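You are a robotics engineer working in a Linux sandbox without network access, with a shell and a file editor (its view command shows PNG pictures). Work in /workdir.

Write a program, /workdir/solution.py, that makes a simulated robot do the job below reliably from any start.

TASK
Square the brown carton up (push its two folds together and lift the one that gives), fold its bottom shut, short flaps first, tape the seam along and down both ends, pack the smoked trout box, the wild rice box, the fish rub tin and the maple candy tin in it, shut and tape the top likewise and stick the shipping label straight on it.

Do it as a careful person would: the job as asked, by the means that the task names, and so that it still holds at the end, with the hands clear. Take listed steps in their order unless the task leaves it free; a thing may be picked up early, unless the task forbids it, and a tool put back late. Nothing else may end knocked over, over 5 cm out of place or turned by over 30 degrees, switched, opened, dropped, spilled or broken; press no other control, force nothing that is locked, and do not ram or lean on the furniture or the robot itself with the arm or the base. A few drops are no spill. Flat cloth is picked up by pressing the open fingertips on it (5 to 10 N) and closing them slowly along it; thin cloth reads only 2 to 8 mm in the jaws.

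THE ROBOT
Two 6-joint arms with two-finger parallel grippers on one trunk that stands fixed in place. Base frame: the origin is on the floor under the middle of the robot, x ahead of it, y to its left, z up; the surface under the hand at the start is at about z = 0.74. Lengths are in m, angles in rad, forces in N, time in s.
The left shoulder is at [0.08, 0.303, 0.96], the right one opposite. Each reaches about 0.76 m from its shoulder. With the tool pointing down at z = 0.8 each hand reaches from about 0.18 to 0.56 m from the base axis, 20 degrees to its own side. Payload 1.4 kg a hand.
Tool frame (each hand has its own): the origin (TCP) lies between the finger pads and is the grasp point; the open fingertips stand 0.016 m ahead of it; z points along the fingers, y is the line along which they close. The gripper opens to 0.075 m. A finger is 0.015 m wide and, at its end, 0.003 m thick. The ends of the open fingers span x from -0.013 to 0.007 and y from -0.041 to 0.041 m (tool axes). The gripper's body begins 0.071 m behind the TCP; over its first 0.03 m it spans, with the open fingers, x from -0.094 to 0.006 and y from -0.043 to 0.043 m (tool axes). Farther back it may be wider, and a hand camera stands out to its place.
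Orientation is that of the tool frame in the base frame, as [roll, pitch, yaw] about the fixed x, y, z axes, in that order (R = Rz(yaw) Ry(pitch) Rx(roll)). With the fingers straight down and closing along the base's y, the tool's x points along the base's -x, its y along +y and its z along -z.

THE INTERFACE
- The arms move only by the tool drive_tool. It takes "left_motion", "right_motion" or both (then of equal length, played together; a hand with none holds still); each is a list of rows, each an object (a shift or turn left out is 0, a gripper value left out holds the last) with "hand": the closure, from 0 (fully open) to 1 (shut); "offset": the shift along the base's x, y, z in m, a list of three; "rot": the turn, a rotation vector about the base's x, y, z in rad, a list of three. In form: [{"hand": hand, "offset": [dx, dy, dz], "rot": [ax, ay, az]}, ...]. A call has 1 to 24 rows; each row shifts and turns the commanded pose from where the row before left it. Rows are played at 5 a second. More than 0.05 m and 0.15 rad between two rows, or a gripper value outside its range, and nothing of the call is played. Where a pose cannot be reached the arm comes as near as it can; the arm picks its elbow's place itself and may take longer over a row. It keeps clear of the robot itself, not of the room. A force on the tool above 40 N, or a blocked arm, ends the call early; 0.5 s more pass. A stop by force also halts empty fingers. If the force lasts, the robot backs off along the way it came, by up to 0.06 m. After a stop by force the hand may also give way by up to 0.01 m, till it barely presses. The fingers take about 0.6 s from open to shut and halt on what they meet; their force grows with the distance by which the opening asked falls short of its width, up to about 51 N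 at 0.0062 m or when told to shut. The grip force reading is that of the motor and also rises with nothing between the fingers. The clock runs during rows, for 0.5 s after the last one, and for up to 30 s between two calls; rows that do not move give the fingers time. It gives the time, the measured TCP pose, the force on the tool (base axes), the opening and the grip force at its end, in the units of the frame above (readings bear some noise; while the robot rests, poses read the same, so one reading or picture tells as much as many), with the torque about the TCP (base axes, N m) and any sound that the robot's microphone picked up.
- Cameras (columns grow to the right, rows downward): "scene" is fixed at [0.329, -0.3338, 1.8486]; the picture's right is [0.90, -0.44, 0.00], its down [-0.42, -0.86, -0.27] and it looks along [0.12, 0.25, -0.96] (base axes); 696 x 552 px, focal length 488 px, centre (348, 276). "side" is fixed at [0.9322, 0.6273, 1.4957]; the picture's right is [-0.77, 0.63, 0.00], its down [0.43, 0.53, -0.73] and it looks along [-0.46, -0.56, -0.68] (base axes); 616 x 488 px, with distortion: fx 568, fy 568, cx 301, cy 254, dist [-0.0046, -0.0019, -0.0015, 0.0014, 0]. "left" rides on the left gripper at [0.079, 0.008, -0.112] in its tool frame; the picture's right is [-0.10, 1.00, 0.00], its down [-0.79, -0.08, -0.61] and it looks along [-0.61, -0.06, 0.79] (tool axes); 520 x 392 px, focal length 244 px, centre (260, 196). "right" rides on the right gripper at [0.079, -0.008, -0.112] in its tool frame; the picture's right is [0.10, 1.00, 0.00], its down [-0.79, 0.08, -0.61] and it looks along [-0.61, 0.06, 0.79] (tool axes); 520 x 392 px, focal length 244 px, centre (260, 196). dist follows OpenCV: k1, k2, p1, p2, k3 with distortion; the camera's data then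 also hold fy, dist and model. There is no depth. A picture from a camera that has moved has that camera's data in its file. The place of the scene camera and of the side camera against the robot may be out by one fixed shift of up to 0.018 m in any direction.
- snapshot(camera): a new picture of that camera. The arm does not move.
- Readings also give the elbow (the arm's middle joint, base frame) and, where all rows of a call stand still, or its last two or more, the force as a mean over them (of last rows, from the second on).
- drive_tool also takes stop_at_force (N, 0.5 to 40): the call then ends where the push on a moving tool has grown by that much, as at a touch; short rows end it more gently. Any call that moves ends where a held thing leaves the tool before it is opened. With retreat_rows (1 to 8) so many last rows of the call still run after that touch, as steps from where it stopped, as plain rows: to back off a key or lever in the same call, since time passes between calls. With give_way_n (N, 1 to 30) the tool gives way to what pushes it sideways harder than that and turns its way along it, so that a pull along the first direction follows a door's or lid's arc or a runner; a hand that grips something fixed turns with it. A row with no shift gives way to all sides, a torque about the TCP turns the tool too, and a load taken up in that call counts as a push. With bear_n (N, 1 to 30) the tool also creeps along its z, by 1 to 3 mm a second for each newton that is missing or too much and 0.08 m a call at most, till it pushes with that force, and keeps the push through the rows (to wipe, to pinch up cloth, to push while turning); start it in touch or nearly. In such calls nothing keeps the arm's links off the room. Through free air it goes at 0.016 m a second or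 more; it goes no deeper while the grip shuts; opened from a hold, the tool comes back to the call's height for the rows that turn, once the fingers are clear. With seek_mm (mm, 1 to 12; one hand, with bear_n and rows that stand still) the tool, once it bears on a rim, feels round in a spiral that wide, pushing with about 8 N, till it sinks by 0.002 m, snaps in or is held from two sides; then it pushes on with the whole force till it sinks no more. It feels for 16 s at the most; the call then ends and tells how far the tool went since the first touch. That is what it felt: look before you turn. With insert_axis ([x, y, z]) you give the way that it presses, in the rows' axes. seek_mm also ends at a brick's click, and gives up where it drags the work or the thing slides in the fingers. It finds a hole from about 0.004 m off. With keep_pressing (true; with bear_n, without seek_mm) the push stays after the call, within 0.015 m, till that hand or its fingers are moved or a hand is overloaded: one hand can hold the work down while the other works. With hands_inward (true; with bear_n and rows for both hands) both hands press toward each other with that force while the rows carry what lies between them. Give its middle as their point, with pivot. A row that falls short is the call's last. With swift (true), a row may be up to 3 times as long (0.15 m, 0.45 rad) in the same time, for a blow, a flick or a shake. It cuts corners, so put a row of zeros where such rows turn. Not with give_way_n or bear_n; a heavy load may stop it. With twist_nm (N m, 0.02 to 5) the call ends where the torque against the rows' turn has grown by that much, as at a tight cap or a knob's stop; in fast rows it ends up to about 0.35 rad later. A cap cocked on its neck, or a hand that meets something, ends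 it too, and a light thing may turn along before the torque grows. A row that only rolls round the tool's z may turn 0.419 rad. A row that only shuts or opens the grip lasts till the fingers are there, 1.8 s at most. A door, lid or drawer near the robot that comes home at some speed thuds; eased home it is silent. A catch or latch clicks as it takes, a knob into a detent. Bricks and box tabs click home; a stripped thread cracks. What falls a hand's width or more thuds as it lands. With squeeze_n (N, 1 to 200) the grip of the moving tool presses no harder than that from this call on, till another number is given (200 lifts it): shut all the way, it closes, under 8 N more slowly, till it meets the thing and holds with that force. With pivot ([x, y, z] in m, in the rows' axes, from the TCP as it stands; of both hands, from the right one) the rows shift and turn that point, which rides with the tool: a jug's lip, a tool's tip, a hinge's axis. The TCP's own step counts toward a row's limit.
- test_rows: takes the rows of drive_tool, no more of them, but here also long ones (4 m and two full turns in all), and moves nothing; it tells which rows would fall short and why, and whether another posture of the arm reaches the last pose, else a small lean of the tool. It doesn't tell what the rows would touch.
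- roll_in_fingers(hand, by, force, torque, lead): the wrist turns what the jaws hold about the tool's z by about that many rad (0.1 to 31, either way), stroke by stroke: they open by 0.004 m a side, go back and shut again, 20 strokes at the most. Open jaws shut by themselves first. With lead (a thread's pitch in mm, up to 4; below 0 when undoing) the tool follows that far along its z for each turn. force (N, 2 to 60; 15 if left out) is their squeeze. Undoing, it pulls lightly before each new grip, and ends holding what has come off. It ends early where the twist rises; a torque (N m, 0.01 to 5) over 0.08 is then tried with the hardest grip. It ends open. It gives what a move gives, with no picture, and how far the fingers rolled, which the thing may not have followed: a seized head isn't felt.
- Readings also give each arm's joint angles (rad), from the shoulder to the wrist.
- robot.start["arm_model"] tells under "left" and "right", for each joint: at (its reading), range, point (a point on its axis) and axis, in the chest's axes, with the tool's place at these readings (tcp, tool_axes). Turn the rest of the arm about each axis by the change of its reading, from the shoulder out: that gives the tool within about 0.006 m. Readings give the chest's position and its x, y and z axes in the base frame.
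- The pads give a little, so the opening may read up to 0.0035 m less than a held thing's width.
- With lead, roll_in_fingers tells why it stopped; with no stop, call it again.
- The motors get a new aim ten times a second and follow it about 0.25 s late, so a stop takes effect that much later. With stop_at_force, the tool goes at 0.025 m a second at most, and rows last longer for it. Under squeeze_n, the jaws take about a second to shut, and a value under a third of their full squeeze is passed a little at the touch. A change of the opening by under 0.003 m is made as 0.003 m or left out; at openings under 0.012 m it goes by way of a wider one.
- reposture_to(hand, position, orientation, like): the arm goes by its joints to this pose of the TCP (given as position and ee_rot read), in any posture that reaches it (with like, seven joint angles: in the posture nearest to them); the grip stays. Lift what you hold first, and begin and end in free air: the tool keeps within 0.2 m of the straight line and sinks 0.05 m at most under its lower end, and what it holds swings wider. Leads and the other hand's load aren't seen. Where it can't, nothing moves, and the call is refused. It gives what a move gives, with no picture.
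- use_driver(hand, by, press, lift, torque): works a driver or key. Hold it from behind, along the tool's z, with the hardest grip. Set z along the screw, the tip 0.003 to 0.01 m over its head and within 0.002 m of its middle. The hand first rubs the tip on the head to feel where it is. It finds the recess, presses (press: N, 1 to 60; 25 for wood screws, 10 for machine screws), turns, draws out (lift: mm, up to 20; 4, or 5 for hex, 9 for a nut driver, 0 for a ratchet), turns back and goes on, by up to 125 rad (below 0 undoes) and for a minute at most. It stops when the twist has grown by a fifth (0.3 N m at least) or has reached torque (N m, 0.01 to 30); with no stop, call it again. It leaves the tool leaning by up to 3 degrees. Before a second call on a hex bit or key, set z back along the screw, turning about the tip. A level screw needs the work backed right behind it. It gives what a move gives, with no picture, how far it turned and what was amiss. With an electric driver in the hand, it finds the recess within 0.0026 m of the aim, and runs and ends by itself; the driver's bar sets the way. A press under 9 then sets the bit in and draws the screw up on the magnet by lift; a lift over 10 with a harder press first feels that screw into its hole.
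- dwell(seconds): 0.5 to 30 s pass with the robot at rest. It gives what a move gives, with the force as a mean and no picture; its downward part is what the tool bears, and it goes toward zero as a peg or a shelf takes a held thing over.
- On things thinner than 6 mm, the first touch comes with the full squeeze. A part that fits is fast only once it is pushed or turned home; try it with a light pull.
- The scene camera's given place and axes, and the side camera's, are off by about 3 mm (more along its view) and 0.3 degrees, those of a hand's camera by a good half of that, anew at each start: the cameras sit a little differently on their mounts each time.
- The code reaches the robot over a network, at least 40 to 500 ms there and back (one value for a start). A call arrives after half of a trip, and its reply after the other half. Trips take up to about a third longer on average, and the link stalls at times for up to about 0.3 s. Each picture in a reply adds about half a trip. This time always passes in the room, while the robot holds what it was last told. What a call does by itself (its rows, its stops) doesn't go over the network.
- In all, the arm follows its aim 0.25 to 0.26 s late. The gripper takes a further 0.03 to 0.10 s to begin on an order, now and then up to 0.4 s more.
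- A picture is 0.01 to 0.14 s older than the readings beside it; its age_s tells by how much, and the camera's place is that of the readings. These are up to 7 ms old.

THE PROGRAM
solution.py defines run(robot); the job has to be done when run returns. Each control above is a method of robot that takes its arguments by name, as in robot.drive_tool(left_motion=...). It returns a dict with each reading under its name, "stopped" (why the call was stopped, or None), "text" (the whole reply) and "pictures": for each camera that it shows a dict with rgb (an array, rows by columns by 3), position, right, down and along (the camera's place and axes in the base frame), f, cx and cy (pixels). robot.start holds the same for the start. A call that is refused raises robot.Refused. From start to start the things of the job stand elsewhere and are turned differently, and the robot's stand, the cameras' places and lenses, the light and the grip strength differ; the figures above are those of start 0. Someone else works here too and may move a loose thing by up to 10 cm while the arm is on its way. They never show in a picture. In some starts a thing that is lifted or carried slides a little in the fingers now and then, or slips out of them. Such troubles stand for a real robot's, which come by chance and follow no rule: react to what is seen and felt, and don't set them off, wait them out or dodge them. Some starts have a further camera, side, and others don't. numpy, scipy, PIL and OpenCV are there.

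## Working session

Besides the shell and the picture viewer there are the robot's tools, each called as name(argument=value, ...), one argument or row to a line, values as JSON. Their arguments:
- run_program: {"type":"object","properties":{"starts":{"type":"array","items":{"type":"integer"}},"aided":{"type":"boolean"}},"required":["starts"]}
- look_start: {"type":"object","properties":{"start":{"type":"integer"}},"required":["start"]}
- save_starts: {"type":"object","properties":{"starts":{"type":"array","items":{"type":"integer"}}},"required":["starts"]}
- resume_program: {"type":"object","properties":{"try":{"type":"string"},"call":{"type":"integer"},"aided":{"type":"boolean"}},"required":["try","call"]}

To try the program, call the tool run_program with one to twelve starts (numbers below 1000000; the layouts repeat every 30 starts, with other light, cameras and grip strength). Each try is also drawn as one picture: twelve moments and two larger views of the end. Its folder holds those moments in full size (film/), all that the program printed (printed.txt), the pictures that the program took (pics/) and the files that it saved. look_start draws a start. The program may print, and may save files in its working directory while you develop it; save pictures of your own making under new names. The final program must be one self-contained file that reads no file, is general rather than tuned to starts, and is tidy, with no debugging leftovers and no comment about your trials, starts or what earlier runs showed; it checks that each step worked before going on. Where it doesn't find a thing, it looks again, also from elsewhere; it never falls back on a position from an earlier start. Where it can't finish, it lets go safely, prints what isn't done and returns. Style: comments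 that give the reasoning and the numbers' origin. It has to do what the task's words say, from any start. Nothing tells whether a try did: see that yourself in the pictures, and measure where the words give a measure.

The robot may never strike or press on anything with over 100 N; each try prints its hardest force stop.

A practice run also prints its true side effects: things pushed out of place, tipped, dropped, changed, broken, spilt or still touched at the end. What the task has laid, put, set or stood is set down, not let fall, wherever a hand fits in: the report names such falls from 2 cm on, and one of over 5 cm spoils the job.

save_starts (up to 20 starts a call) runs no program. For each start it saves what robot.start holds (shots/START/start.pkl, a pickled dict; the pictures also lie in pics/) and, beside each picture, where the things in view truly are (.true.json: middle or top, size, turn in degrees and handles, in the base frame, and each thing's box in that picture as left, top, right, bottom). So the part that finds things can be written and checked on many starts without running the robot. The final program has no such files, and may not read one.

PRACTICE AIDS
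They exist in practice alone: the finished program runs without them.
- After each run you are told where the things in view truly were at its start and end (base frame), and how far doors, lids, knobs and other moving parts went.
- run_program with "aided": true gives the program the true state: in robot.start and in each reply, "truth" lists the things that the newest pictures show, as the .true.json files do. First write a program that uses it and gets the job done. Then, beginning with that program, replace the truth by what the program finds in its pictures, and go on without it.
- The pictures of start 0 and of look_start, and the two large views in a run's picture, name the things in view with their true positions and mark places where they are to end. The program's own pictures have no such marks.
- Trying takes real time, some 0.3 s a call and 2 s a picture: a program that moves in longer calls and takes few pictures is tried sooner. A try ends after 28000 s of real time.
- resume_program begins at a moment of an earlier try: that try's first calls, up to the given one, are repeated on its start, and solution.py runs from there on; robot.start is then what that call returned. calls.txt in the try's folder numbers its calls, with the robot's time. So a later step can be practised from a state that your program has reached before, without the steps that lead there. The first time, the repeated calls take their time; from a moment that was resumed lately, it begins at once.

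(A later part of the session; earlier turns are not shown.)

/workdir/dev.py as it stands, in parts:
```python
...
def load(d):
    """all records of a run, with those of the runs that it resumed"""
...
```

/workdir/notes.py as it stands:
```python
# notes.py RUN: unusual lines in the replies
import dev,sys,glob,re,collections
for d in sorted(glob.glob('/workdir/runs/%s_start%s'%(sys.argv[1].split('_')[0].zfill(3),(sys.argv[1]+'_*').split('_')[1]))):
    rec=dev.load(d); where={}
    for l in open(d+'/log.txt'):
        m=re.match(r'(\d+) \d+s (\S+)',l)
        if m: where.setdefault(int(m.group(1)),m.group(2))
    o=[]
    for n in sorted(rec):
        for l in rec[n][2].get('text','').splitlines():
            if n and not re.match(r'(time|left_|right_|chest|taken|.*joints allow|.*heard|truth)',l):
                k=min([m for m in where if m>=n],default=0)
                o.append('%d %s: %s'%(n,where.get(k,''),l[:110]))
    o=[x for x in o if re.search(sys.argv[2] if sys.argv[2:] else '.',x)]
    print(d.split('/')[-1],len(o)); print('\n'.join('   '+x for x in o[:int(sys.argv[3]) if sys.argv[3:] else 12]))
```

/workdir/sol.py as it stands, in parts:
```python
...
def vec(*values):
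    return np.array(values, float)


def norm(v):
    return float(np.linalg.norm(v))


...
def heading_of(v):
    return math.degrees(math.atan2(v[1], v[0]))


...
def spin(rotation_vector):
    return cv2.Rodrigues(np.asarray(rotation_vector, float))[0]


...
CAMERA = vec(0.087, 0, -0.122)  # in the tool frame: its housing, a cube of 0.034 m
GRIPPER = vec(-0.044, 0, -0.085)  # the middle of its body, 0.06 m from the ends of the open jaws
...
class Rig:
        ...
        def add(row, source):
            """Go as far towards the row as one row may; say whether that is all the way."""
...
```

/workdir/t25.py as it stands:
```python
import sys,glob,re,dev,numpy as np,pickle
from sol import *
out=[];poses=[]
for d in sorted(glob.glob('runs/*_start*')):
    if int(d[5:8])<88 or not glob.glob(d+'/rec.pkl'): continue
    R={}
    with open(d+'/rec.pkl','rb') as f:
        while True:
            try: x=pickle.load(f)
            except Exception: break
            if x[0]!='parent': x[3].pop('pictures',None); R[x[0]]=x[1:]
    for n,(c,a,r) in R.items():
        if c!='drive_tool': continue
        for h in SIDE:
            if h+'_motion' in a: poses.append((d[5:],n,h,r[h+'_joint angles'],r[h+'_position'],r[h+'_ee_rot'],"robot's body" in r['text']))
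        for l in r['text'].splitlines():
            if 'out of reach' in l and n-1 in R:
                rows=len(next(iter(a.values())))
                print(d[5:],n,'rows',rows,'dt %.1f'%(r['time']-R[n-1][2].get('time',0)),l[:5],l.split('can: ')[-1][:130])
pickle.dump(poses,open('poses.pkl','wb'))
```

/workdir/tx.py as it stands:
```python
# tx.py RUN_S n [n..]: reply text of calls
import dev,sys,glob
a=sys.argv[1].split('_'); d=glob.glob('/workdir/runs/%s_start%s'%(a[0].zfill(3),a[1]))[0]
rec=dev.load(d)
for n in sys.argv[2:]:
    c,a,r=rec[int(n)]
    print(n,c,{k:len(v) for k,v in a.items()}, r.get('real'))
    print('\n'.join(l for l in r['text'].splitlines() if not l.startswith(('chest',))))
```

```bash
cd /workdir && cat parts/80_tape.py
```

```text
# ---------------------------------------------------------------- taping

ROLLER_RADIUS = 0.012
END_WALL = HALF_L + CARD + ROLLER_RADIUS  # the roller's axis, when it is on an end wall
CORE, CORE_RADIUS = vec(0.0725, -0.026, -0.028), 0.034  # the roll's core, in the tool's frame
LEFT_WAITS = Way(vec(0.44, 0.42, 1.1), down(-10, 45), 1, ZERO)  # over the goods, clear of the gun


def gun_at(box, along, up, slope, forward_push=0.0, up_push=0.0):
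    """The roller's axis over the seam; the handle leads it, rising from the level by slope."""
    to_roller = -turn(box.across, slope) @ box.along
    gun = frame(-box.across, to_roller)
    return Way(box.at(0, along, up) + gun @ (vec(TAPING_GRIP, 0, 0.002) - ROLLER), gun @ down(180), None,
               box.along * forward_push + Z * up_push)


def gun_seat(rig):
    """How the gun has slid and tilted in the fingers: its shift in the tool's frame, and the tilt.

    The hand's camera sees the roll's core from close by, as a black ring between the blue hub and
    the brown tape. Tilting makes an ellipse of it. None if there is no such ring.
    """
    view, (p, R) = rig.look("right"), rig.right.pose()
    hub, radii = np.maximum(view.project(p + R @ (CORE - X * 0.005)), 5), np.arange(0, 260, 0.5)
    spokes = hub + np.array([np.outer(radii, ahead(angle)[:2]) for angle in range(4, 177, 3)])
    logs = sample(log_colours(view), spokes)
    to_tape = radii[np.argmax(logs[..., 0] - logs[..., 2] > 0.3, 1), None] - radii
    darkest = np.argmin(np.where((to_tape > -2.5) & (to_tape < 15), logs.max(-1), np.inf), 1)
    bearings = view.bearings(spokes[np.arange(len(spokes)), darkest]) @ view.R.T

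    def misses(x):
        axes = R @ spin(Y * x[3])
        eye, rays = (view.p - p) @ axes - CORE - x[:3], bearings @ axes
        return np.linalg.norm(eye[:2] - eye[2] * rays[:, :2] / rays[:, 2:], axis=1) - CORE_RADIUS

    fit = optimize.least_squares(misses, np.zeros(4), x_scale=(1, 1, 1, 10), loss="cauchy", f_scale=0.0003)
    if np.mean(np.abs(fit.fun) < 0.0005) < 0.7 or norm(fit.x[:3]) > 0.03:
        return None
    return fit.x[:3] * (1, 0, 1), math.degrees(fit.x[3])  # the jaws centre it along y


def beside_carton(bench):
    return gun_at(Box(bench.carton, 0.9), -0.33, 0, 60)


def fetch_gun(rig, bench):
    """Bring the gun upright beside the carton and return its seat. A gun that sits askew is taken anew."""
    for _ in range(4):
        take_gun(rig, bench)
        rig.right.contact = down(180).T @ (ROLLER - X * TAPING_GRIP)
        rig.move(right=beside_carton(bench), step=0.02, swivel=0.08)
        seat = has_gun(rig) and gun_seat(rig)
        if seat and abs(seat[1]) < 10:
            return seat
        lay_gun_down(rig, bench)
    raise Failed("the tape gun does not sit straight in the fingers")


def feel_slide(rig, bench):
    """How far the gun has slid out of the fingers: the hand is that much too high when the roller meets the table."""
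    p, R = gun_at(Box(bench.carton, TABLE), -END_WALL - 0.05, ROLLER_RADIUS, 90)[:2]
    rig.move(right=Way(p + Z * 0.16, R))
    for up in np.arange(0.1, -0.03, -0.02):
        rig.move(right=Way(p + Z * up, R), step=0.01)
        if rig.right.lag()[2] > 0.015:
            break
    slide = max(rig.right.pose()[0][2] - p[2], 0)
    rig.move(right=[Way(p + Z * 0.16, R), beside_carton(bench)])
    return slide


def lay_gun_down(rig, bench):
    """From beside the carton. However the gun sits in the fingers, it is to lie on its stand."""
    if has_gun(rig):
        p, R = gun_hold(bench.stand, True)
        set_down(rig, "right", p - R[:, 0] * (0 if gun_seat(rig) else feel_slide(rig, bench)), R, 0.055, over=0.16)
    else:
        let_go(rig, "right", 0.055)


def fingertip(box, across, along, up, press=0.0):
    """The left hand's shut fingers on the top, leaning well away from the right hand."""
    R = down(-10, 28, -22)
    return Way(tip_at(box.at(across, along, up), R), R, 1, -Z * press)


def fingertip_way_in(box):
    return [LEFT_WAITS, Way(box.at(0, 0.22, 0.21), down(-10, 45, -10)), Way(box.at(0, 0.04, 0.15), down(-10, 42, -18))]


def lay_tape(rig, bench, box, aside):
    """Up the right end, along the seam and down the left end.

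    Tape sticks under some 6 N, and only with the roller within 15 mm of the seam. Pressed, the soft
    wrist brings the roller nearer to the robot than it is aimed, so it is aimed aside.
    """
    def roll(*pose, left=None, hold=0):
        way, (shift, tilt) = gun_at(box, *pose), seat
        p = way.p - way.R @ shift + box.across * aside
        rig.move(left, way._replace(p=p, R=way.R @ turn(Y, -tilt)), 0.012, 0.07, hold)
        if not has_gun(rig) or rig.right.lag()[2] > 0.035:  # it stands on something
            raise Stopped("the tape gun slipped")

    away = [(0, 0.14)]  # along and up: the flaps follow the left hand until tape holds them
    try:
        seat = fetch_gun(rig, bench)
        rig.move(right=[gun_at(Box(bench.carton, 0.9), -0.18, -0.04, 93), gun_at(box, -END_WALL - 0.03, -0.055, 93)],
                 step=0.025, swivel=0.09)
        roll(-END_WALL - 0.022, -0.062, 93)
        rig.settle("right")
        roll(-END_WALL, -0.062, 93)
        # Rolled upwards, the soft wrist would turn and lose the push, so the roller dabs the wall.
        # The left hand's press on the seam keeps the carton from sliding.
        for up in (-0.062, -0.049, -0.036, -0.023, -0.011):
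            roll(-END_WALL, up, 93, 1)
            roll(-END_WALL, up, 93, 10, -3.5, left=Way(push=-18 * Z - 4 * box.along), hold=1)
            roll(-END_WALL, up, 93, 1, left=Way(push=-18 * Z))
        # Pressed, the roller would not climb the edge; lifted over it, it draws the tape tight there.
        roll(-END_WALL, 0, 86, 1, 1)
        roll(-0.118, 0.02, 80)
        roll(-0.095, 0.018, 75)
        for along in (-0.095, -0.07, -0.04):
            roll(along, ROLLER_RADIUS, 75, 0.5, -9)
        away = [(0.02, 0.015), (0.14, 0.05)]
    finally:
        p = rig.left.p
        rig.move(left=[Way(push=ZERO), *(Way(p + box.along * along + Z * up) for along, up in away), LEFT_WAITS])
    # The handle sinks as it goes: upright, the blade would cut.
    roll(0.028, ROLLER_RADIUS, 58, 0.5, -8)
    # The tape snaps where the roller skips more than 0.06 m of the way, so it presses close to the edge.
    roll(0.097, ROLLER_RADIUS, 35, 0.5, -6.5)
    roll(0.114, 0.016, 25, 0.5)
    # Any lower, and the arm would be at full stretch, with its elbow down on the trunk.
    roll(END_WALL + 0.012, 0.011, 12)
    seat = gun_seat(rig) or seat
    roll(END_WALL + 0.012, -0.025, 12)
    rig.move(left=fingertip_way_in(box) + [fingertip(box, 0, 0.01, 0.03)], step=0.035)
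    try:
        rig.settle("left")
        rig.move(left=[fingertip(box, 0, 0.01, 0), fingertip(box, 0, 0.01, 0, 12)], step=0.012)
        roll(END_WALL, -0.025, 12)
        roll(END_WALL, -0.025, 12, -6.5)
        roll(END_WALL, -0.064, 12, -6.5, -1)
        roll(END_WALL + 0.003, -0.064, 12)
    finally:
        rig.move(left=[fingertip(box, 0, 0.01, 0)] + fingertip_way_in(box)[::-1], step=0.035)
    # Drawn straight off the wall, the tape runs over the blade and parts within 0.1 m.
    for along, slope in ((0.008, 30), (0.023, 55), (0.063, 55), (0.113, 55)):
        roll(END_WALL + along, -0.062, slope)


def use_gun(rig, bench, box, aside):
    """Lay one strip, and lay the gun down again however far the strip got."""
    arm, level_box = rig.right, Box(bench.carton, 0.9)
    try:
        lay_tape(rig, bench, box, aside)
    except Stopped as trouble:
        print(f"The strip is cut short, because {trouble}.")
        rig.move(right=Way(at_height(arm.p, max(arm.p[2], 0.95)), push=ZERO))
    if not has_gun(rig):
        arm.load = (ZERO, 0.0)
    along = (arm.p + arm.R @ arm.contact - box.origin) @ box.along
    over_the_top = ((0.2, 0, 60), (0.1, 0.045, 70), (0, 0.05, 75), (-0.22, 0.04, 75))
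    way_back = [gun_at(level_box, *pose) for pose in over_the_top if pose[0] < along + 0.1]
    rig.move(right=way_back + [beside_carton(bench)], step=0.03, swivel=0.1)
    lay_gun_down(rig, bench)


def tape_contrast(view, box, points):
    """How much the colour at points of the seam differs from the bare card's to either side.

    The tape is 0.048 wide. It is fuller in colour than card, or it glares. A step in brightness
    alone may be a shadow, and counts 0.4 times.
    """
    colours = sample(log_colours(view), view.project([[p + box.across * a for p in points]
                                                      for a in (-0.05, -0.009, 0.009, 0.05)]))
    steps = colours[1:3, None] - colours[None, ::3]
    return np.linalg.norm(steps - 0.6 * steps.mean(-1, keepdims=True), axis=-1).min((0, 1))


def is_taped(rig, box):
    """Look at the top from above and at each end with a hand. The bounds are half of tape's contrast."""
    top = tape_contrast(rig.look(), box, [box.at(0, along) for along in np.linspace(-0.098, 0.098, 13)])
    if np.count_nonzero(top > 0.04) < 11:
        return False
    looks = {hand: Way(box.at(0, side * 0.17), down(box.heading - 90 * side, 5), 0) for hand, side in SIDE.items()}
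    rig.travel(**{hand: arm.swing(arm.raised(at_height(looks[hand].p, 0.99), *looks[hand][1:3])) + [looks[hand], Way(), Way()]
                  for hand, arm in rig.arms.items()})
    ends = [tape_contrast(rig.look(hand), box, [box.at(0, side * (HALF_L + CARD), -depth) for depth in (0.01, 0.02, 0.03, 0.04)])
            for hand, side in SIDE.items()]
    rig.travel(**{hand: arm.rise(0.99) for hand, arm in rig.arms.items()})
    return np.min(ends) > 0.15


def tape_seam(rig, bench, rim):
    """A strip that has not stuck all along gets another over it, aimed a little differently."""
    for aside in (0.007, 0.013, 0.002, 0.007):
        use_gun(rig, bench, hold_seam(rig, bench, rim), aside)
        rig.park(*SIDE)
        bench.carton = see_shut(rig, bench.carton, rim + CARD)
        if is_taped(rig, Box(bench.carton, rim + CARD)):
            return
        rig.travel(left=rig.left.swing(LEFT_WAITS))
    raise Failed("the tape does not stick")


def shut_bottom(rig, bench):
    fold_shut(rig, bench, RIM_UPSIDE_DOWN)


def tape_bottom(rig, bench):
    tape_seam(rig, bench, RIM_UPSIDE_DOWN)


def shut_top(rig, bench):
    fold_shut(rig, bench, RIM_UPRIGHT)


def tape_top(rig, bench):
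    tape_seam(rig, bench, RIM_UPRIGHT)
```

```bash
cd /workdir && cat > t31.py <<'EOF'
import pickle,numpy as np
from sol import *
poses=pickle.load(open('poses.pkl','rb'))
def Rof(e): return spin(Z*e[2])@spin(Y*e[1])@spin(X*e[0])
def boxgap(pt):
    # distance to plate: x<=.157, |y|<=.45, z<=.86
    return np.linalg.norm(np.maximum([pt[0]-.157,abs(pt[1])-.45,pt[2]-ZT],0))
ZT=.86
seen=set()
print('refused:')
for run,n,h,q,p,e,b in poses:
    if b:
        p=np.array(p);R=Rof(e)
        k=(run,h,tuple(np.round(p,2)))
        if k in seen or p[0]>.45 or abs(p[1])>.56 : continue
        seen.add(k)
        cs=[p+R@vec(x,y,z) for x in(-.094,.006) for y in(-.043,.043) for z in (-.071,-.101)]
        c=min(cs,key=boxgap)
        print(run,n,h,np.round(p,3),'yawx %.0f'%heading_of(R[:,0]),'corner',np.round(c,3),'cam',np.round(p+R@CAMERA,3),'grip',np.round(p+R@GRIPPER,3))
print('allowed, nearest corners:')
out=[]
for run,n,h,q,p,e,b in poses:
    if not b:
        p=np.array(p);R=Rof(e)
        cs=[p+R@vec(x,y,z) for x in(-.094,.006) for y in(-.043,.043) for z in (-.071,-.101)]
        c=min(cs,key=boxgap); out.append((boxgap(c),run,n,h,p,c,heading_of(R[:,0]),p+R@GRIPPER))
out.sort(key=lambda t:t[0]); seen=set(); m=0
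for g,run,n,h,p,c,yw,gr in out:
    k=(run,h)
    if k in seen: continue
    seen.add(k); print('%.3f'%g,run,n,h,np.round(p,3),'yawx %.0f'%yw,np.round(c,3),np.round(gr,3)); m+=1
    if m>14: break
EOF
./py t31.py; ./py t25.py | grep -v 110_start76 | awk '{k=$1; if(c[k]++<3) print}' | cut -c1-200 | tail -30
```

```text
refused:
095_start13 60 right [ 0.23  -0.211  0.79 ] yawx 90 corner [ 0.175 -0.198  0.85 ] cam [ 0.207 -0.111  0.899] grip [ 0.214 -0.246  0.878]
096_start3 531 right [0.435 0.202 0.836] yawx -94 corner [0.333 0.196 0.877] cam [0.308 0.123 0.822] grip [0.353 0.25  0.841]
101_start12 337 left [0.259 0.312 0.78 ] yawx -133 corner [0.206 0.312 0.875] cam [0.181 0.221 0.869] grip [0.273 0.322 0.874]
106_start46 278 right [ 0.229 -0.438  0.802] yawx -96 corner [ 0.172 -0.43   0.862] cam [ 0.196 -0.505  0.931] grip [ 0.216 -0.382  0.878]
106_start46 279 left [0.407 0.457 1.078] yawx -180 corner [0.358 0.414 1.13 ] cam [0.263 0.457 1.118] grip [0.387 0.458 1.172]
106_start46 283 left [0.396 0.465 1.072] yawx -175 corner [0.346 0.506 1.124] cam [0.254 0.457 1.118] grip [0.38  0.466 1.167]
106_start46 370 right [ 0.216 -0.416  0.77 ] yawx -100 corner [ 0.171 -0.421  0.839] cam [ 0.199 -0.512  0.883] grip [ 0.222 -0.38   0.858]
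107_start46 278 right [ 0.23  -0.438  0.802] yawx -96 corner [ 0.173 -0.431  0.862] cam [ 0.197 -0.506  0.932] grip [ 0.217 -0.382  0.879]
110_start76 355 left [0.268 0.405 0.812] yawx -34 corner [0.165 0.42  0.882] cam [0.34  0.355 0.933] grip [0.231 0.428 0.897]
110_start76 356 left [0.268 0.405 0.811] yawx -34 corner [0.165 0.42  0.882] cam [0.34  0.354 0.933] grip [0.231 0.428 0.897]
110_start76 407 left [0.265 0.406 0.812] yawx -34 corner [0.163 0.421 0.884] cam [0.337 0.354 0.933] grip [0.228 0.428 0.898]
allowed, nearest corners:
0.001 106_start46 366 right [ 0.206 -0.417  0.801] yawx -100 [ 0.149 -0.409  0.861] [ 0.196 -0.365  0.881]
0.010 095_start13 55 right [ 0.232 -0.219  0.802] yawx 89 [ 0.166 -0.307  0.863] [ 0.202 -0.255  0.886]
0.017 099_start25 514 right [ 0.222 -0.298  0.764] yawx 108 [ 0.174 -0.286  0.862] [ 0.23  -0.323  0.856]
0.018 101_start1 579 right [ 0.285 -0.325  0.801] yawx -64 [ 0.174 -0.258  0.865] [ 0.237 -0.283  0.872]
0.020 110_start82 622 right [ 0.222 -0.368  0.767] yawx 92 [ 0.177 -0.328  0.859] [ 0.222 -0.379  0.862]
0.020 106_start39 552 right [ 0.27  -0.261  0.798] yawx -52 [ 0.176 -0.214  0.866] [ 0.24  -0.227  0.882]
0.020 096_start9 301 right [ 0.271 -0.225  0.762] yawx -52 [ 0.177 -0.178  0.863] [ 0.242 -0.191  0.847]
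0.020 095_start1 325 right [ 0.285 -0.325  0.8  ] yawx -63 [ 0.176 -0.259  0.868] [ 0.239 -0.284  0.873]
0.021 100_start17 567 right [ 0.259 -0.257  0.763] yawx -64 [ 0.177 -0.19   0.862] [ 0.238 -0.217  0.847]
0.021 099_start22 599 right [ 0.221 -0.369  0.766] yawx 91 [ 0.178 -0.348  0.835] [ 0.222 -0.394  0.859]
0.021 089_start22 445 right [ 0.226 -0.339  0.768] yawx -88 [ 0.178 -0.246  0.837] [ 0.222 -0.294  0.853]
0.026 099_start27 504 right [ 0.293 -0.335  0.844] yawx -66 [ 0.171 -0.267  0.882] [ 0.231 -0.29   0.902]
0.026 110_start85 489 right [ 0.252 -0.332  0.764] yawx -72 [ 0.183 -0.255  0.835] [ 0.239 -0.29   0.849]
0.027 096_start11 598 right [ 0.278 -0.384  0.795] yawx -80 [ 0.184 -0.292  0.854] [ 0.238 -0.332  0.864]
0.029 106_start49 86 left [0.236 0.409 0.764] yawx -85 [0.186 0.402 0.862] [0.226 0.455 0.847]
089_start5 332 rows 1 dt 1.4 left  row 1 (row 1: the arm can't take that pose from this posture; short by 0.0 m and 0.052 rad)
095_start13 60 rows 8 dt 1.4 right row 2 (row 2: the arm would meet the robot's body; short by 0.004 m and 0.035 rad)
095_start7 165 rows 1 dt 2.0 right row 1 (row 1: the arm can't take that pose from this posture; short by 0.0 m and 0.052 rad)
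099_start17 371 rows 1 dt 1.5 left  row 1 (row 1: the arm can't take that pose from this posture; short by 0.0 m and 0.052 rad)
099_start26 306 rows 1 dt 1.7 left  row 1 (row 1: the arm can't take that pose from this posture; short by 0.0 m and 0.052 rad)
101_start12 337 rows 6 dt 709.0 left  row 6 (row 6: the arm would meet the robot's body; short by 0.009 m and 0.0 rad)
101_start12 346 rows 6 dt 723.5 left  row 6 (row 6: the arm would meet the robot's body; short by 0.007 m and 0.0 rad)
101_start12 354 rows 6 dt 736.9 left  row 6 (row 6: the arm would meet the robot's body; short by 0.007 m and 0.0 rad)
101_start4 85 rows 1 dt 1.4 left  row 1 (row 1: the arm can't take that pose from this posture; short by 0.0 m and 0.052 rad)
106_start36 134 rows 3 dt 1.3 right row 3 (row 3: joint 4 at its end (1 is at the shoulder); short by 0.011 m and 0.017 rad)
106_start39 332 rows 1 dt 1.6 left  row 1 (row 1: the arm can't take that pose from this posture; short by 0.0 m and 0.052 rad)
106_start46 278 rows 7 dt 1.4 right row 3 (row 3: the arm would meet the robot's body; short by 0.016 m and 0.087 rad)
106_start46 279 rows 24 dt 1.5 right row 3 (row 3: the arm would meet the robot's body; short by 0.005 m and 0.087 rad)
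106_start46 280 rows 13 dt 1.1 right row 1 (row 1: the arm would meet the robot's body; short by 0.003 m and 0.07 rad)
106_start47 366 rows 1 dt 1.5 left  row 1 (row 1: the arm can't take that pose from this posture; short by 0.0 m and 0.052 rad)
107_start46 279 rows 5 dt 1.2 right row 1 (row 1: the arm would meet the robot's body; short by 0.024 m and 0.052 rad)
110_start72 287 rows 9 dt 2.5 left  row 8 (row 8: the arm would meet the other arm; short by 0.005 m and 0.017 rad)
110_start72 288 rows 1 dt 1.1 left  row 1 (row 1: the arm would meet the other arm; short by 0.008 m and 0.035 rad)
110_start72 289 rows 1 dt 1.0 right row 1 (row 1: the arm would meet the other arm; short by 0.013 m and 0.017 rad)
```

```bash
cd /workdir && ./st 110_72 5 75 | cut -c1-150; cat runs/110_start72/printed.txt | tail -5
```

```text
230 held:1726 R[0,6,-3 r1] 
231 = fit_carton (440,-106 h2.0 (53.1 52.3 95 95 2.75) 0.452) T c 442,-108,871 h2.1 w92 B[89 95 52 51]
232 seam:1831 L[0,-1,-3 r0 w56.7] 
235 seam:1833 L[-1,3,9 r1 w56.4] D96 B[90 95 90 90] 
236 = fit_carton (439,-106 h2.9 () 0.649) T B[90 95 90 90]
237 = spot_gun 258,-278 h-85.1 T -
239 gun:1260 R[0,4,-1 r1 w54.9] B[90 95 90 90] G 260,-273,769 y-84 t0 
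242 = share still_there 0.053
242 = still_there True 
243 reach:428 R[0,0,-2 r0 w54.9] B[90 95 90 90] 
245 gun:1263 R[1,1,0 r0 w22.0] B[90 95 90 90] G 259,-273,769 y-84 t0 
246 gun:1267 R[-4,5,-2 r1 w22.0] B[90 95 90 90] G 252,-272,906 y-84 t0 
248 gun:1907 R[-3,7,-15 r3 w22.0] B[90 95 90 90] G 442,-339,1112 y-91 t88 
249 = gun_seat ((0.00304 -0 -0.00685) -1.59) T h -58,-2,-8 tilt -0.9
250 tape:1963 R[-3,6,-17 r3 w22.0] B[90 95 90 90] G 441,-302,1093 y130 t88 
251 tape:1965 R[-3,5,-16 r3 w22.0] B[90 95 90 90] G 455,-293,1090 y150 t87 
254 tape:1967 R[-1,2,-7 r1 w22.0] B[90 95 90 90] G 454,-274,1100 y122 t89 
255 tape:1971 R[-1,3,-6 r1 w22.0] B[90 95 90 90] G 454,-274,1101 y112 t89 
256 tape:1972 L[-3,2,8 r1 w56.4] D96 R[-2,4,-9 r2 w22.0] B[90 95 90 90] G 454,-273,1095 y141 t88 
257 tape:1973 L[-1,4,9 r1 w56.4] D96 R[-1,3,-9 r1 w22.0] B[90 95 90 90] G 454,-274,1098 y122 t89 
258 tape:1971 R[0,3,-8 r1 w22.0] B[90 95 90 90] G 454,-274,1112 y117 t89 
259 tape:1972 L[-3,3,8 r1 w56.4] D96 R[-2,3,-11 r2 w22.0] D80 B[90 95 90 90] G 454,-274,1105 y144 t88 heard: rip
260 tape:1973 L[-1,3,9 r1 w56.4] D96 R[-1,3,-5 r1 w22.0] B[90 95 90 90] G 453,-274,1115 y111 t89 
261 tape:1971 R[2,3,-9 r1 w22.0] B[90 95 90 90] G 455,-274,1124 y120 t89 
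262 tape:1972 L[-2,3,8 r0 w56.4] D96 R[-1,4,-12 r3 w22.0] D81 B[90 95 90 90] G 455,-274,1118 y146 t87 heard: rip
263 tape:1973 L[-1,3,9 r1 w56.4] D96 R[0,3,-6 r1 w22.0] B[90 95 90 90] G 454,-274,1127 y118 t89 
264 tape:1971 R[-2,3,-6 r1 w22.0] B[90 95 90 90] G 452,-274,1141 y117 t89 
265 tape:1972 L[-2,3,7 r1 w56.4] D96 R[-3,3,-7 r2 w22.0] B[90 95 90 90] G 452,-274,1135 y139 t88 heard: rip
266 tape:1973 L[-1,3,9 r1 w56.4] D96 R[0,3,-7 r1 w22.0] B[90 95 90 90] G 453,-274,1140 y118 t89 
267 tape:1971 R[-1,3,-5 r1 w22.0] B[90 95 90 90] G 451,-274,1154 y101 
268 tape:1972 L[-2,3,8 r1 w56.4] D97 R[-2,4,-7 r2 w22.0] B[90 95 90 90] G 451,-274,1147 y134 t88 heard: rip
269 tape:1973 L[-1,3,9 r1 w56.4] D96 R[-2,4,-7 r1 w22.0] B[90 95 90 90] G 452,-274,1151 y117 t89 
270 tape:1975 R[0,9,-1 r1 w22.0] B[90 95 90 90] G 449,-240,1173 y-75 t91 
271 tape:1976 R[0,4,-13 r2 w22.0] B[90 95 90 90] G 450,-211,1180 y-97 t88 
272 tape:1977 R[0,5,-12 r3 w22.0] B[90 95 90 90] G 447,-165,1177 y-94 t88 
273 tape:1979 R[-1,6,-8 r2 w22.0] B[90 95 90 90] G 448,-165,1170 y-95 t88 heard: rip
274 tape:1979 R[0,2,-8 r2 w22.0] B[90 95 90 90] G 448,-144,1170 y-95 t88 heard: rip
275 tape:1979 R[0,2,-9 r2 w22.0] B[90 95 90 90] G 447,-115,1170 y-95 t88 heard: rip
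277 tape:1983 L[-1,-1,-3 r1] B[90 95 90 90] G 447,-114,1170 y-95 t88 
278 tape:1985 R[-1,5,-9 r1 w22.0] B[90 95 90 90] G 439,26,1152 y-90 t89 heard: rip, rip, rip
279 tape:1987 R[-2,12,-17 r4 w22.0] B[90 95 90 90] G 430,181,1090 y-88 t89 heard: rip, rip
280 tape:1988 R[-2,7,2 r1 w22.0] B[90 95 90 90] G 429,220,1080 y-88 
281 tape:1990 R[-2,4,1 r2 w22.0] B[90 95 90 90] G 429,265,1024 y-89 t91 
282 = gun_seat ((0.00258 0 -0.00819) -2.65) T h -57,-5,-5 tilt -0.7
283 tape:1992 R[-1,2,4 r2 w21.7] G 430,265,992 y-90 
284 tape:1993 L[-2,-1,3 r0] B[90 95 90 90] G 430,265,992 y-90 
288 tape:1996 L[2,1,7 r1] D89 B[90 95 90 90] G 430,265,991 y-90 t91 
289 tape:1997 R[-2,15,3 r2 w21.7] 
291 tape:1998 R[4,-9,-18 r5 w21.7] B[90 95 90 90] G 436,243,963 y-93 
292 tape:1999 R[4,-10,-6 r5 w21.7] B[90 95 90 90] G 438,241,939 y-93 
293 tape:2000 R[1,1,-5 r2 w21.7] B[90 95 90 90] G 436,253,943 y-91 
295 tape:2002 L[0,0,-2 r0] G 435,254,944 y-91 
296 tape:2005 R[0,5,-11 r1 w21.7] G 432,228,1003 y-90 t89 
297 tape:2005 R[0,6,-8 r1 w21.7] B[90 95 90 90] G 434,162,1076 y-91 t88 
298 tape:2005 R[-2,4,0 r1 w21.7] B[90 95 90 90] G 432,197,1086 y-90 t89 heard: snap
299 tape:2005 R[-2,4,2 r1 w21.7] B[90 95 90 90] G 429,246,1088 y-90 t89 
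301 gun:2021 R[-2,7,-15 r3 w21.7] B[90 95 90 90] G 443,-338,1111 y-89 t89 
302 = gun_seat ((0.00376 0 -0.008) -2.1) T h -58,-1,-7 tilt -1.0
The strip is cut short, because an arm stopped (its goal is out of reach).
The strip is cut short, because the tape gun slipped.
535 FAILED the tape does not stick @tape_bottom:2068 tape_seam:2060
```

```bash
cd /workdir && W=150 ./lg 110_72 302 540 | grep -v "tape:197[123]\|still_there\|reach:" | sed 's/ [a-z_]*_\([a-z]*\):/ \1:/; s/ t90 / /; s/ T\[[^]]*\]//; s/B\[90 95 90 90\]//' | cut -c1-130 | head -150; ./py notes.py 110 "reach" | grep start72 | cut -c1-200
```

```text
302 = gun_seat ((0.00376 0 -0.008) -2.1) T h -58,-1,-7 tilt -1.0
304 down:1290 R[-5,4,-3 r1 w21.7] B[- 95 90 90] G 257,-263,795 y-85 t1 
306 down:1294 R[-1,0,2 r1 w21.7] B[- 95 90 90] G 261,-267,769 y-84 t1 
307 down:1295 R[0,1,1 r1 w21.7] 
308 down:1295 R[0,1,-2 r1 w54.9] B[- 95 90 90] G 261,-267,769 y-84 t0 
309 down:1296 R[0,5,-3 r0 w54.9]  G 261,-267,769 y-84 t0 
311 seam:2055 L[-2,-2,-1 r0] R[0,6,-2 r1 w54.9] G 261,-267,769 y-84 t0 
312 = fit_carton (442,-110 h2.2 () 0.963) T 
313 = contrast 60 58 55 54 52 51 51 50 48 48 46 44 43
315 taped:2043 L[-3,3,0 r1 w75.0] R[1,-1,0 r1 w74.7] c 444,-111,871 h1.8 w92  
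316 = contrast 4 3 1 2
317 = contrast 54 52 51 51
318 taped:2047 L[0,3,-3 r0 w75.0] R[-1,1,-5 r1 w74.7] 
318 = is_taped False 
319 seam:2059 L[0,0,-1 r0]  G - 
321 held:1726 R[-2,0,-2 r1 w74.7] 
322 = fit_carton (442,-110 h1.4 (69.5 81.7 95.5 94.4 2) 0.969) T 
323 seam:1831 L[-2,2,-6 r1 w58.0] c 444,-111,871 h1.8 w92  
326 seam:1833 L[-8,10,8 r2 w57.7] D91  
327 = fit_carton (443,-110 h3.9 () 0.662) T 
328 = spot_gun 258,-271 h-84.8 T -
330 gun:1260 R[-2,-1,-1 r1 w54.9]  G 261,-267,769 y-84 t0 
335 gun:1263 R[1,1,0 r0 w22.0]  G 260,-267,769 y-84 t0 
336 gun:1267 R[-4,0,-1 r1 w22.0]  G 252,-269,907 y-84 t0 
338 gun:1907 R[-1,-1,-12 r2 w22.0]  G 450,-351,1116 y-86 
339 = gun_seat ((0.00254 -0 -0.00669) -1.67) T h -59,-2,-8 tilt -1.4
340 tape:1963 R[-2,1,-10 r2 w22.0] c 450,-111,871 h1.8 w92  G 447,-312,1100 y92 t90 
341 tape:1965 R[-1,-1,-11 r2 w22.0] c 450,-111,871 h1.8 w92  G 469,-303,1095 y125 t88 
344 tape:1967 R[1,0,2 r0 w22.0] c 450,-111,871 h1.8 w92  G 467,-280,1109 y90 t90 
360 tape:1975 R[0,3,4 r2 w22.0]  G 460,-249,1179 y-55 t92 
361 tape:1976 R[0,-1,-11 r2 w22.0]  G 461,-219,1182 y-92 t89 
362 tape:1977 R[0,1,-11 r2 w22.0]  G 457,-174,1179 y-90 t89 
363 tape:1979 R[-2,1,-8 r1 w22.0]  G 457,-173,1170 y-91 t89 heard: rip
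364 tape:1979 R[0,-2,-8 r1 w22.0]  G 457,-152,1170 y-92 t89 heard: rip
365 tape:1979 R[-1,-3,-9 r1 w22.0]  G 454,-123,1170 y-92 t89 heard: rip
367 tape:1983 L[-2,0,0 r0] c 448,-112,871 h1.5 w92  G 455,-122,1170 y-92 t89 
368 tape:1985 R[0,1,-9 r1 w22.0] c 446,-112,871 h1.5 w92  G 446,18,1152 y-88 t89 heard: rip, rip
369 tape:1987 R[-3,2,-5 r2 w22.0]  G 434,167,1101 y-86 heard: rip, rip
370 tape:1988 R[-3,0,6 r1 w22.0]  G 431,210,1084 y-86 t91 
371 tape:1990 R[-2,-1,3 r1 w21.7]  G 430,256,1027 y-87 t91 
372 = gun_seat ((0.00209 0 -0.00621) -1.43) T h -58,-5,-5 tilt -1.1
373 tape:1992 R[-3,-1,5 r0 w21.7] G 429,256,991 y-87 t91 
374 tape:1993 L[-4,1,2 r0] c 446,-112,871 h1.8 w92  G 429,256,991 y-87 t91 
381 tape:1996 L[0,0,0 r0] 
382 tape:2002 L[-3,7,-24 r4] G 429,256,989 y-87 t91 
383 gun:2015 R[-1,0,0 r0 w21.7] 
385 gun:2021 R[0,2,-19 r2 w21.7]  G 451,-347,1105 y-86 heard: snap
386 = gun_seat ((0.00472 0 -0.00816) -2.78) T h -57,0,-7 tilt -1.3
388 down:1290 R[-5,1,-5 r1 w21.7] B[- 95 90 90] G 256,-269,795 y-84 t1 
391 down:1294 R[3,-3,2 r1 w21.7] B[- 95 90 90] G 265,-271,769 y-85 t1 
392 down:1295 R[3,-3,2 r1 w21.7] B[- 95 90 90] G 265,-272,769 y-85 t1 
393 down:1295 R[4,-4,-2 r1 w54.9] B[- 95 90 90] G 265,-272,769 y-84 t0 
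394 down:1296 R[0,-3,-4 r1 w54.9]  G 265,-272,769 y-84 t0 
396 seam:2055 L[-8,5,-28 r5] R[-3,2,-5 r1 w54.9] G 265,-272,769 y-84 t0 
397 = fit_carton (443,-110 h2.0 () 0.961) T 
398 = contrast 61 58 56 54 53 51 51 50 50 48 45 44 44
400 taped:2043 L[3,3,6 r1 w74.7] R[5,2,0 r1 w74.7] c 446,-111,871 h1.5 w92  
401 = contrast 10 2 1 3
402 = contrast 55 55 53 53
403 taped:2047 L[6,3,2 r1 w74.7] R[3,1,-3 r1 w74.7] 
403 = is_taped False 
404 seam:2059 L[3,3,4 r1]  G - 
406 held:1726 R[2,0,-2 r0 w74.7] 
407 = fit_carton (444,-110 h1.1 (69.2 81.2 95.8 94.4 2) 0.966) T 
408 seam:1831 L[5,3,7 r1 w57.7] c 446,-111,871 h1.5 w92  
411 seam:1833 L[-6,15,9 r3 w57.7] D91  
412 = fit_carton (444,-110 h3.3 () 0.682) T 
413 = spot_gun 263,-277 h-84.8 T -
415 gun:1260 R[3,-2,0 r1 w54.9]  G 265,-272,769 y-84 t0 
419 gun:1263 R[0,0,0 r1 w22.0]  G 264,-272,769 y-84 t0 
420 gun:1267 R[-1,0,0 r1 w22.0]  G 259,-274,911 y-84 t2 
422 gun:1907 R[3,0,-11 r3 w21.7]  G 451,-350,1117 y-84 t91 
423 = gun_seat ((0.00166 0 -0.00783) -3.91) T h -60,-1,-10 tilt -3.1
424 tape:1963 R[3,1,-10 r2 w21.7] c 450,-111,871 h1.5 w92  G 449,-312,1101 y63 t92 
425 tape:1965 R[1,0,-14 r2 w21.7] c 450,-111,871 h1.5 w92  G 461,-302,1092 y137 t88 
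428 tape:1967 R[-1,-2,-4 r1 w21.7] c 450,-111,871 h1.8 w92  G 456,-283,1103 y108 t89 
444 tape:1975 R[3,6,0 r2 w22.0]  G 454,-248,1174 y-77 
445 tape:1976 R[2,-1,-9 r2 w22.0]  G 453,-221,1184 y-96 t88 
446 tape:1977 R[1,-1,-11 r2 w22.0]  G 451,-177,1178 y-94 t88 
447 tape:1979 R[1,0,-8 r2 w22.0]  G 451,-176,1171 y-96 t87 
448 tape:1979 R[1,-3,-8 r1 w22.0]  G 449,-155,1170 y-94 t88 heard: rip
449 tape:1979 R[2,-4,-8 r2 w22.0]  G 449,-124,1170 y-95 t88 heard: rip
451 tape:1983 L[5,3,3 r0] c 449,-112,871 h1.5 w92  G 449,-124,1170 y-95 t88 
452 tape:1985 R[1,1,-8 r2 w21.7] c 448,-112,871 h1.3 w92  G 440,16,1153 y-89 t88 heard: rip, rip
453 tape:1987 R[2,1,-3 r3 w21.7]  G 433,165,1104 y-87 heard: rip, rip
454 tape:1988 R[1,0,7 r2 w21.7]  G 430,208,1086 y-87 
455 tape:1990 R[2,-3,2 r1 w21.7]  G 429,254,1025 y-88 
456 = gun_seat ((0.00137 0 -0.00656) -2.79) T h -59,-4,-7 tilt -2.7
457 tape:1992 R[2,-2,5 r0 w21.7] G 428,254,993 y-87 
458 tape:1993 L[2,3,7 r1] c 447,-112,871 h1.5 w92  G 428,254,991 y-87 t90 
465 tape:1996 L[3,-1,10 r1] c 448,-112,871 h1.5 w92  G 427,255,990 y-87 t90 
466 tape:1997 R[1,10,4 r1 w21.7] 
467 tape:1998 R[10,-19,-13 r7 w21.7] c 447,-129,871 h-1.0 w92  G 438,227,965 y-91 t89 
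468 tape:1999 R[9,-22,-7 r6 w21.7] c 446,-129,871 h-0.8 w92  G 438,225,936 y-92 t89 
469 tape:2000 R[5,-5,2 r1 w21.7] c 446,-129,871 h-0.8 w92  G 434,243,948 y-88 t90 
471 tape:2002 L[4,0,3 r1] G 434,243,948 y-88 
472 tape:2005 R[3,-1,-9 r1 w21.7] G 429,216,1005 y-87 
473 tape:2005 R[4,0,-5 r1 w21.7]  G 432,151,1078 y-86 
474 tape:2005 R[3,-2,0 r1 w21.7]  G 431,186,1086 y-86 t91 heard: snap
475 tape:2005 R[2,-2,2 r1 w21.7]  G 427,235,1088 y-85 t91 
477 gun:2021 R[2,0,-12 r3 w21.7]  G 450,-348,1116 y-83 t91 
478 = gun_seat ((0.00151 0 -0.00693) -3.36) T h -60,0,-9 tilt -3.2
480 down:1290 R[-3,1,-1 r1 w21.7] B[- 95 90 90] G 259,-268,805 y-85 t7 
482 down:1294 R[2,-14,6 r5 w22.0] B[- 95 90 90] G 264,-283,775 y-84 t2 
483 down:1295 R[2,-15,5 r5 w22.0] B[- 95 90 90] G 263,-283,773 y-83 t1 
484 down:1295 R[1,-4,0 r2 w54.9] B[- 95 90 90] G 262,-282,769 y-83 t0 
485 down:1296 R[3,-3,1 r2 w54.9]  G 262,-282,769 y-83 t0 
487 seam:2055 L[6,1,3 r1] R[2,0,-1 r0 w54.9] G 262,-282,769 y-83 t0 
488 = fit_carton (444,-129 h-0.4 () 0.963) T 
489 = contrast 61 60 57 56 54 53 52 52 50 50 48 47 46
491 taped:2043 L[1,-2,2 r1 w75.0] R[2,1,2 r1 w74.7] c 447,-129,871 h-1.0 w92  
492 = contrast 17 1 3 2
493 = contrast 62 54 49 49
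494 taped:2047 L[-2,3,-4 r1 w75.0] R[0,1,-3 r1 w74.7] 
494 = is_taped False 
495 seam:2059 L[-1,2,0 r0]  G - 
497 held:1726 R[2,2,-1 r1 w74.7] 
498 = fit_carton (445,-128 h-1.4 (69.5 80.9 95.3 94.8 2) 0.968) T 
499 seam:1831 L[0,-2,8 r1 w57.7] c 447,-129,871 h-1.0 w92  
502 seam:1833 L[-4,9,9 r1 w57.3] D92  
503 = fit_carton (448,-129 h1.8 () 0.67) T 
504 = spot_gun 260,-287 h-84.0 T -
506 gun:1260 R[2,0,0 r1 w54.9]  G 262,-282,769 y-83 t0 
510 gun:1263 R[0,-1,0 r0 w22.0]  G 261,-282,769 y-83 t0 
511 gun:1267 R[-1,0,-1 r1 w22.0]  G 256,-283,908 y-83 t1 
513 gun:1907 R[2,-2,-13 r2 w22.0]  G 449,-369,1117 y-89 t89 
514 = gun_seat ((0.00068 -0 -0.00716) -1.34) T h -61,-1,-9 tilt -1.2
515 tape:1963 R[1,1,-11 r2 w22.0] c 456,-130,871 h-1.0 w92  G 447,-330,1102 y89 t90 
516 tape:1965 R[1,0,-16 r2 w22.0] c 456,-130,871 h-1.0 w92  G 463,-321,1091 y122 t89 
520 tape:1967 R[2,2,3 r1] c 456,-129,871 h-1.5 w92  G - 
522 tape:1983 L[-1,3,-4 r1]  G 473,-433,908 y91 
523 gun:2015 R[2,2,5 r1] 
524 gun:2021 R[-1,2,-31 r6]  G 473,-433,908 y91 
525 down:1934 R[-1,2,-31 r6] 
526 down:1934 R[-1,2,-32 r6 w54.6] 
527 seam:2055 L[-1,1,-4 r1] R[2,2,-30 r7 w54.6] G 473,-433,908 y91 
528 = fit_carton (453,-129 h-0.8 () 0.968) T 
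529 = contrast 61 60 59 57 53 54 51 52 52 52 49 48 48
531 taped:2043 L[18,-10,-6 r5 w75.0] R[0,0,-3 r1 w74.7] c 457,-129,871 h-1.5 w92  
532 = contrast 7 2 2 4
533 = contrast 57 53 50 51
534 taped:2047 L[1,2,-5 r1 w75.0] R[-1,0,-6 r1 w74.7] 
534 = is_taped False 
535 seam:2059 L[-3,2,-6 r2]  G 473,-433,908 y91 
== 535 FAILED the tape does not stick @tape_bottom:2068 seam:2060
110_start72 15
```

```bash
cd /workdir && ./py tx.py 110_72 283 284 285 286 287 288 289 290 291 292 293 | grep "drive_tool\|reach\|stopp\|position\|heard" | cut -c1-200; echo; ./py tx.py 110_72 375 376 377 378 379 380 381 382 459 460 461 462 463 464 465 466 467 468 | grep "drive_tool\|reach\|stopp\|heard" | cut -c1-200
```

```text
283 drive_tool {'right_motion': 4} 283
left_position: [0.4392, 0.4163, 1.0946]
right_position: [0.4166, 0.2101, 0.9946]
284 drive_tool {'left_motion': 20} 284
left_position: [0.4333, -0.0883, 0.9693]
right_position: [0.4157, 0.2105, 0.9938]
285 drive_tool {'left_motion': 1} 285
left_position: [0.4341, -0.086, 0.9643]
right_position: [0.4156, 0.2106, 0.9937]
286 drive_tool {'left_motion': 1} 286
left_position: [0.4358, -0.0848, 0.9643]
right_position: [0.4156, 0.2106, 0.9937]
287 drive_tool {'left_motion': 9} 287
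left_position: [0.4355, -0.0831, 0.934]
left hand out of reach, approached as far as the arm can: row 8 (row 8: the arm would meet the other arm; short by 0.005 m and 0.017 rad)
right_position: [0.4156, 0.2106, 0.9936]
288 drive_tool {'left_motion': 1} 288
left_position: [0.4354, -0.0832, 0.9339]
left hand out of reach, approached as far as the arm can: row 1 (row 1: the arm would meet the other arm; short by 0.008 m and 0.035 rad)
right_position: [0.4156, 0.2106, 0.9935]
289 drive_tool {'right_motion': 1} 289
left_position: [0.4354, -0.0832, 0.9339]
right_position: [0.4156, 0.2106, 0.9934]
right hand out of reach, approached as far as the arm can: row 1 (row 1: the arm would meet the other arm; short by 0.013 m and 0.017 rad)
290 drive_tool {'right_motion': 4} 290
left_position: [0.4354, -0.0832, 0.9339]
right_position: [0.4156, 0.2106, 0.9934]
right hand out of reach, approached as far as the arm can: row 1 (row 1: the arm would meet the other arm; short by 0.02 m and 0.035 rad)
291 drive_tool {'right_motion': 3} 291
left_position: [0.4359, -0.0845, 0.9339]
right_position: [0.4222, 0.1854, 0.9697]
292 drive_tool {'right_motion': 4} 292
left_position: [0.4359, -0.0846, 0.9339]
right_position: [0.4226, 0.1849, 0.9416]
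293 drive_tool {'right_motion': 4} 293
left_position: [0.4359, -0.0845, 0.9338]
right_position: [0.4195, 0.201, 0.946]

375 drive_tool {'left_motion': 1} 375
376 drive_tool {'left_motion': 1} 376
377 drive_tool {'left_motion': 9} 377
left hand out of reach, approached as far as the arm can: row 5 (row 5: the arm would meet the other arm; short by 0.007 m and 0.017 rad)
378 drive_tool {'left_motion': 4} 378
left hand out of reach, approached as far as the arm can: row 1 (row 1: the arm would meet the other arm; short by 0.024 m and 0.07 rad)
379 drive_tool {'left_motion': 3} 379
left hand out of reach, approached as far as the arm can: row 1 (row 1: the arm would meet the other arm; short by 0.039 m and 0.122 rad)
380 drive_tool {'left_motion': 3} 380
left hand out of reach, approached as far as the arm can: row 1 (row 1: the arm would meet the other arm; short by 0.028 m and 0.087 rad)
381 drive_tool {'left_motion': 2} 381
left hand out of reach, approached as far as the arm can: row 1 (row 1: the arm would meet the other arm; short by 0.032 m and 0.105 rad)
382 drive_tool {'left_motion': 20} 382
459 drive_tool {'left_motion': 1} 459
460 drive_tool {'left_motion': 1} 460
461 drive_tool {'left_motion': 9} 461
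left hand out of reach, approached as far as the arm can: row 5 (row 5: the arm would meet the other arm; short by 0.008 m and 0.017 rad)
462 drive_tool {'left_motion': 4} 462
left hand out of reach, approached as far as the arm can: row 1 (row 1: the arm would meet the other arm; short by 0.024 m and 0.07 rad)
463 drive_tool {'left_motion': 3} 463
left hand out of reach, approached as far as the arm can: row 1 (row 1: the arm would meet the other arm; short by 0.04 m and 0.122 rad)
464 drive_tool {'left_motion': 3} 464
left hand out of reach, approached as far as the arm can: row 1 (row 1: the arm would meet the other arm; short by 0.028 m and 0.087 rad)
465 drive_tool {'left_motion': 2} 465
left hand out of reach, approached as far as the arm can: row 1 (row 1: the arm would meet the other arm; short by 0.029 m and 0.087 rad)
466 drive_tool {'right_motion': 1} 466
right hand out of reach, approached as far as the arm can: row 1 (row 1: the arm would meet the other arm; short by 0.019 m and 0.017 rad)
467 drive_tool {'right_motion': 4} 467
468 drive_tool {'right_motion': 4} 468
```

```bash
cd /workdir && ls runs | grep -c start; for r in 106_42 101_12 100_12 099_12 096_12 095_12; do d=runs/${r%_*}_start${r#*_}; [ -d $d ] && { echo $r; grep -h "contrast\|is_taped\|FAILED" $d/log.txt | cut -c1-80 | head -9; }; done; grep -c . runs/110_start72/log.txt; grep -h "offsets\|calib" runs/110_start72/log.txt | tail -3 | cut -c1-300
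```

```text
212
101_12
293  = contrast 38 35 30 25 20 16 12 9 9 10 15 22 26
295 624s is_taped:1933 L[-1,2,1 r0 w75.0] R[0,1,-2 r0 w74.7] c 438,-115,871 h-3.
296  = contrast 36 34 39 42
297  = contrast 63 51 48 50
298 626s is_taped:1937 L[2,1,-1 r1 w75.0] R[-2,1,-5 r1 w74.7] 
298  = is_taped True 
584  = contrast 34 29 26 21 17 12 9 8 10 14 19 25 28
586 1190s is_taped:1933 L[-2,0,5 r1 w74.4] R[-1,1,-4 r1 w74.7] c 442,-107,792 h2
587  = contrast 23 40 43 48
099_12
252  = contrast 3 5 5 3 7 165 104 79 23 10 10 9 6
254 538s is_taped:1913 L[0,4,1 r1 w75.0] R[1,-1,1 r1 w74.7] c 416,-50,871 h-22.6
255  = contrast 3 2 4 1
256  = contrast 44 26 6 5
257 540s is_taped:1917 L[3,3,-1 r0 w75.0] R[-1,-1,-1 r1 w74.7] 
257  = is_taped False 
== 281 FAILED the long flaps did not lie flat @tape_bottom:1938 tape_seam:1924 h
096_12
255  = contrast 3 0 1 1 2 147 103 88 15 4 5 5 2
255  = is_taped False 
297  = contrast 2 0 1 3 3 141 94 82 18 4 5 5 3
297  = is_taped False 
== 319 FAILED an arm stopped (stopped in row 7 (right hand): the arm was blocked
095_12
== 235 FAILED an arm stopped (stopped in row 24 (right hand): the arm was blocke
505
38 101s calibrate:632 R[-2,4,-4 r1 w0.0] 
40 106s calibrate:632 R[-2,4,-5 r1 w0.0] 
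42 111s calibrate:634 R[-3,6,-3 r1 w0.0] 
```

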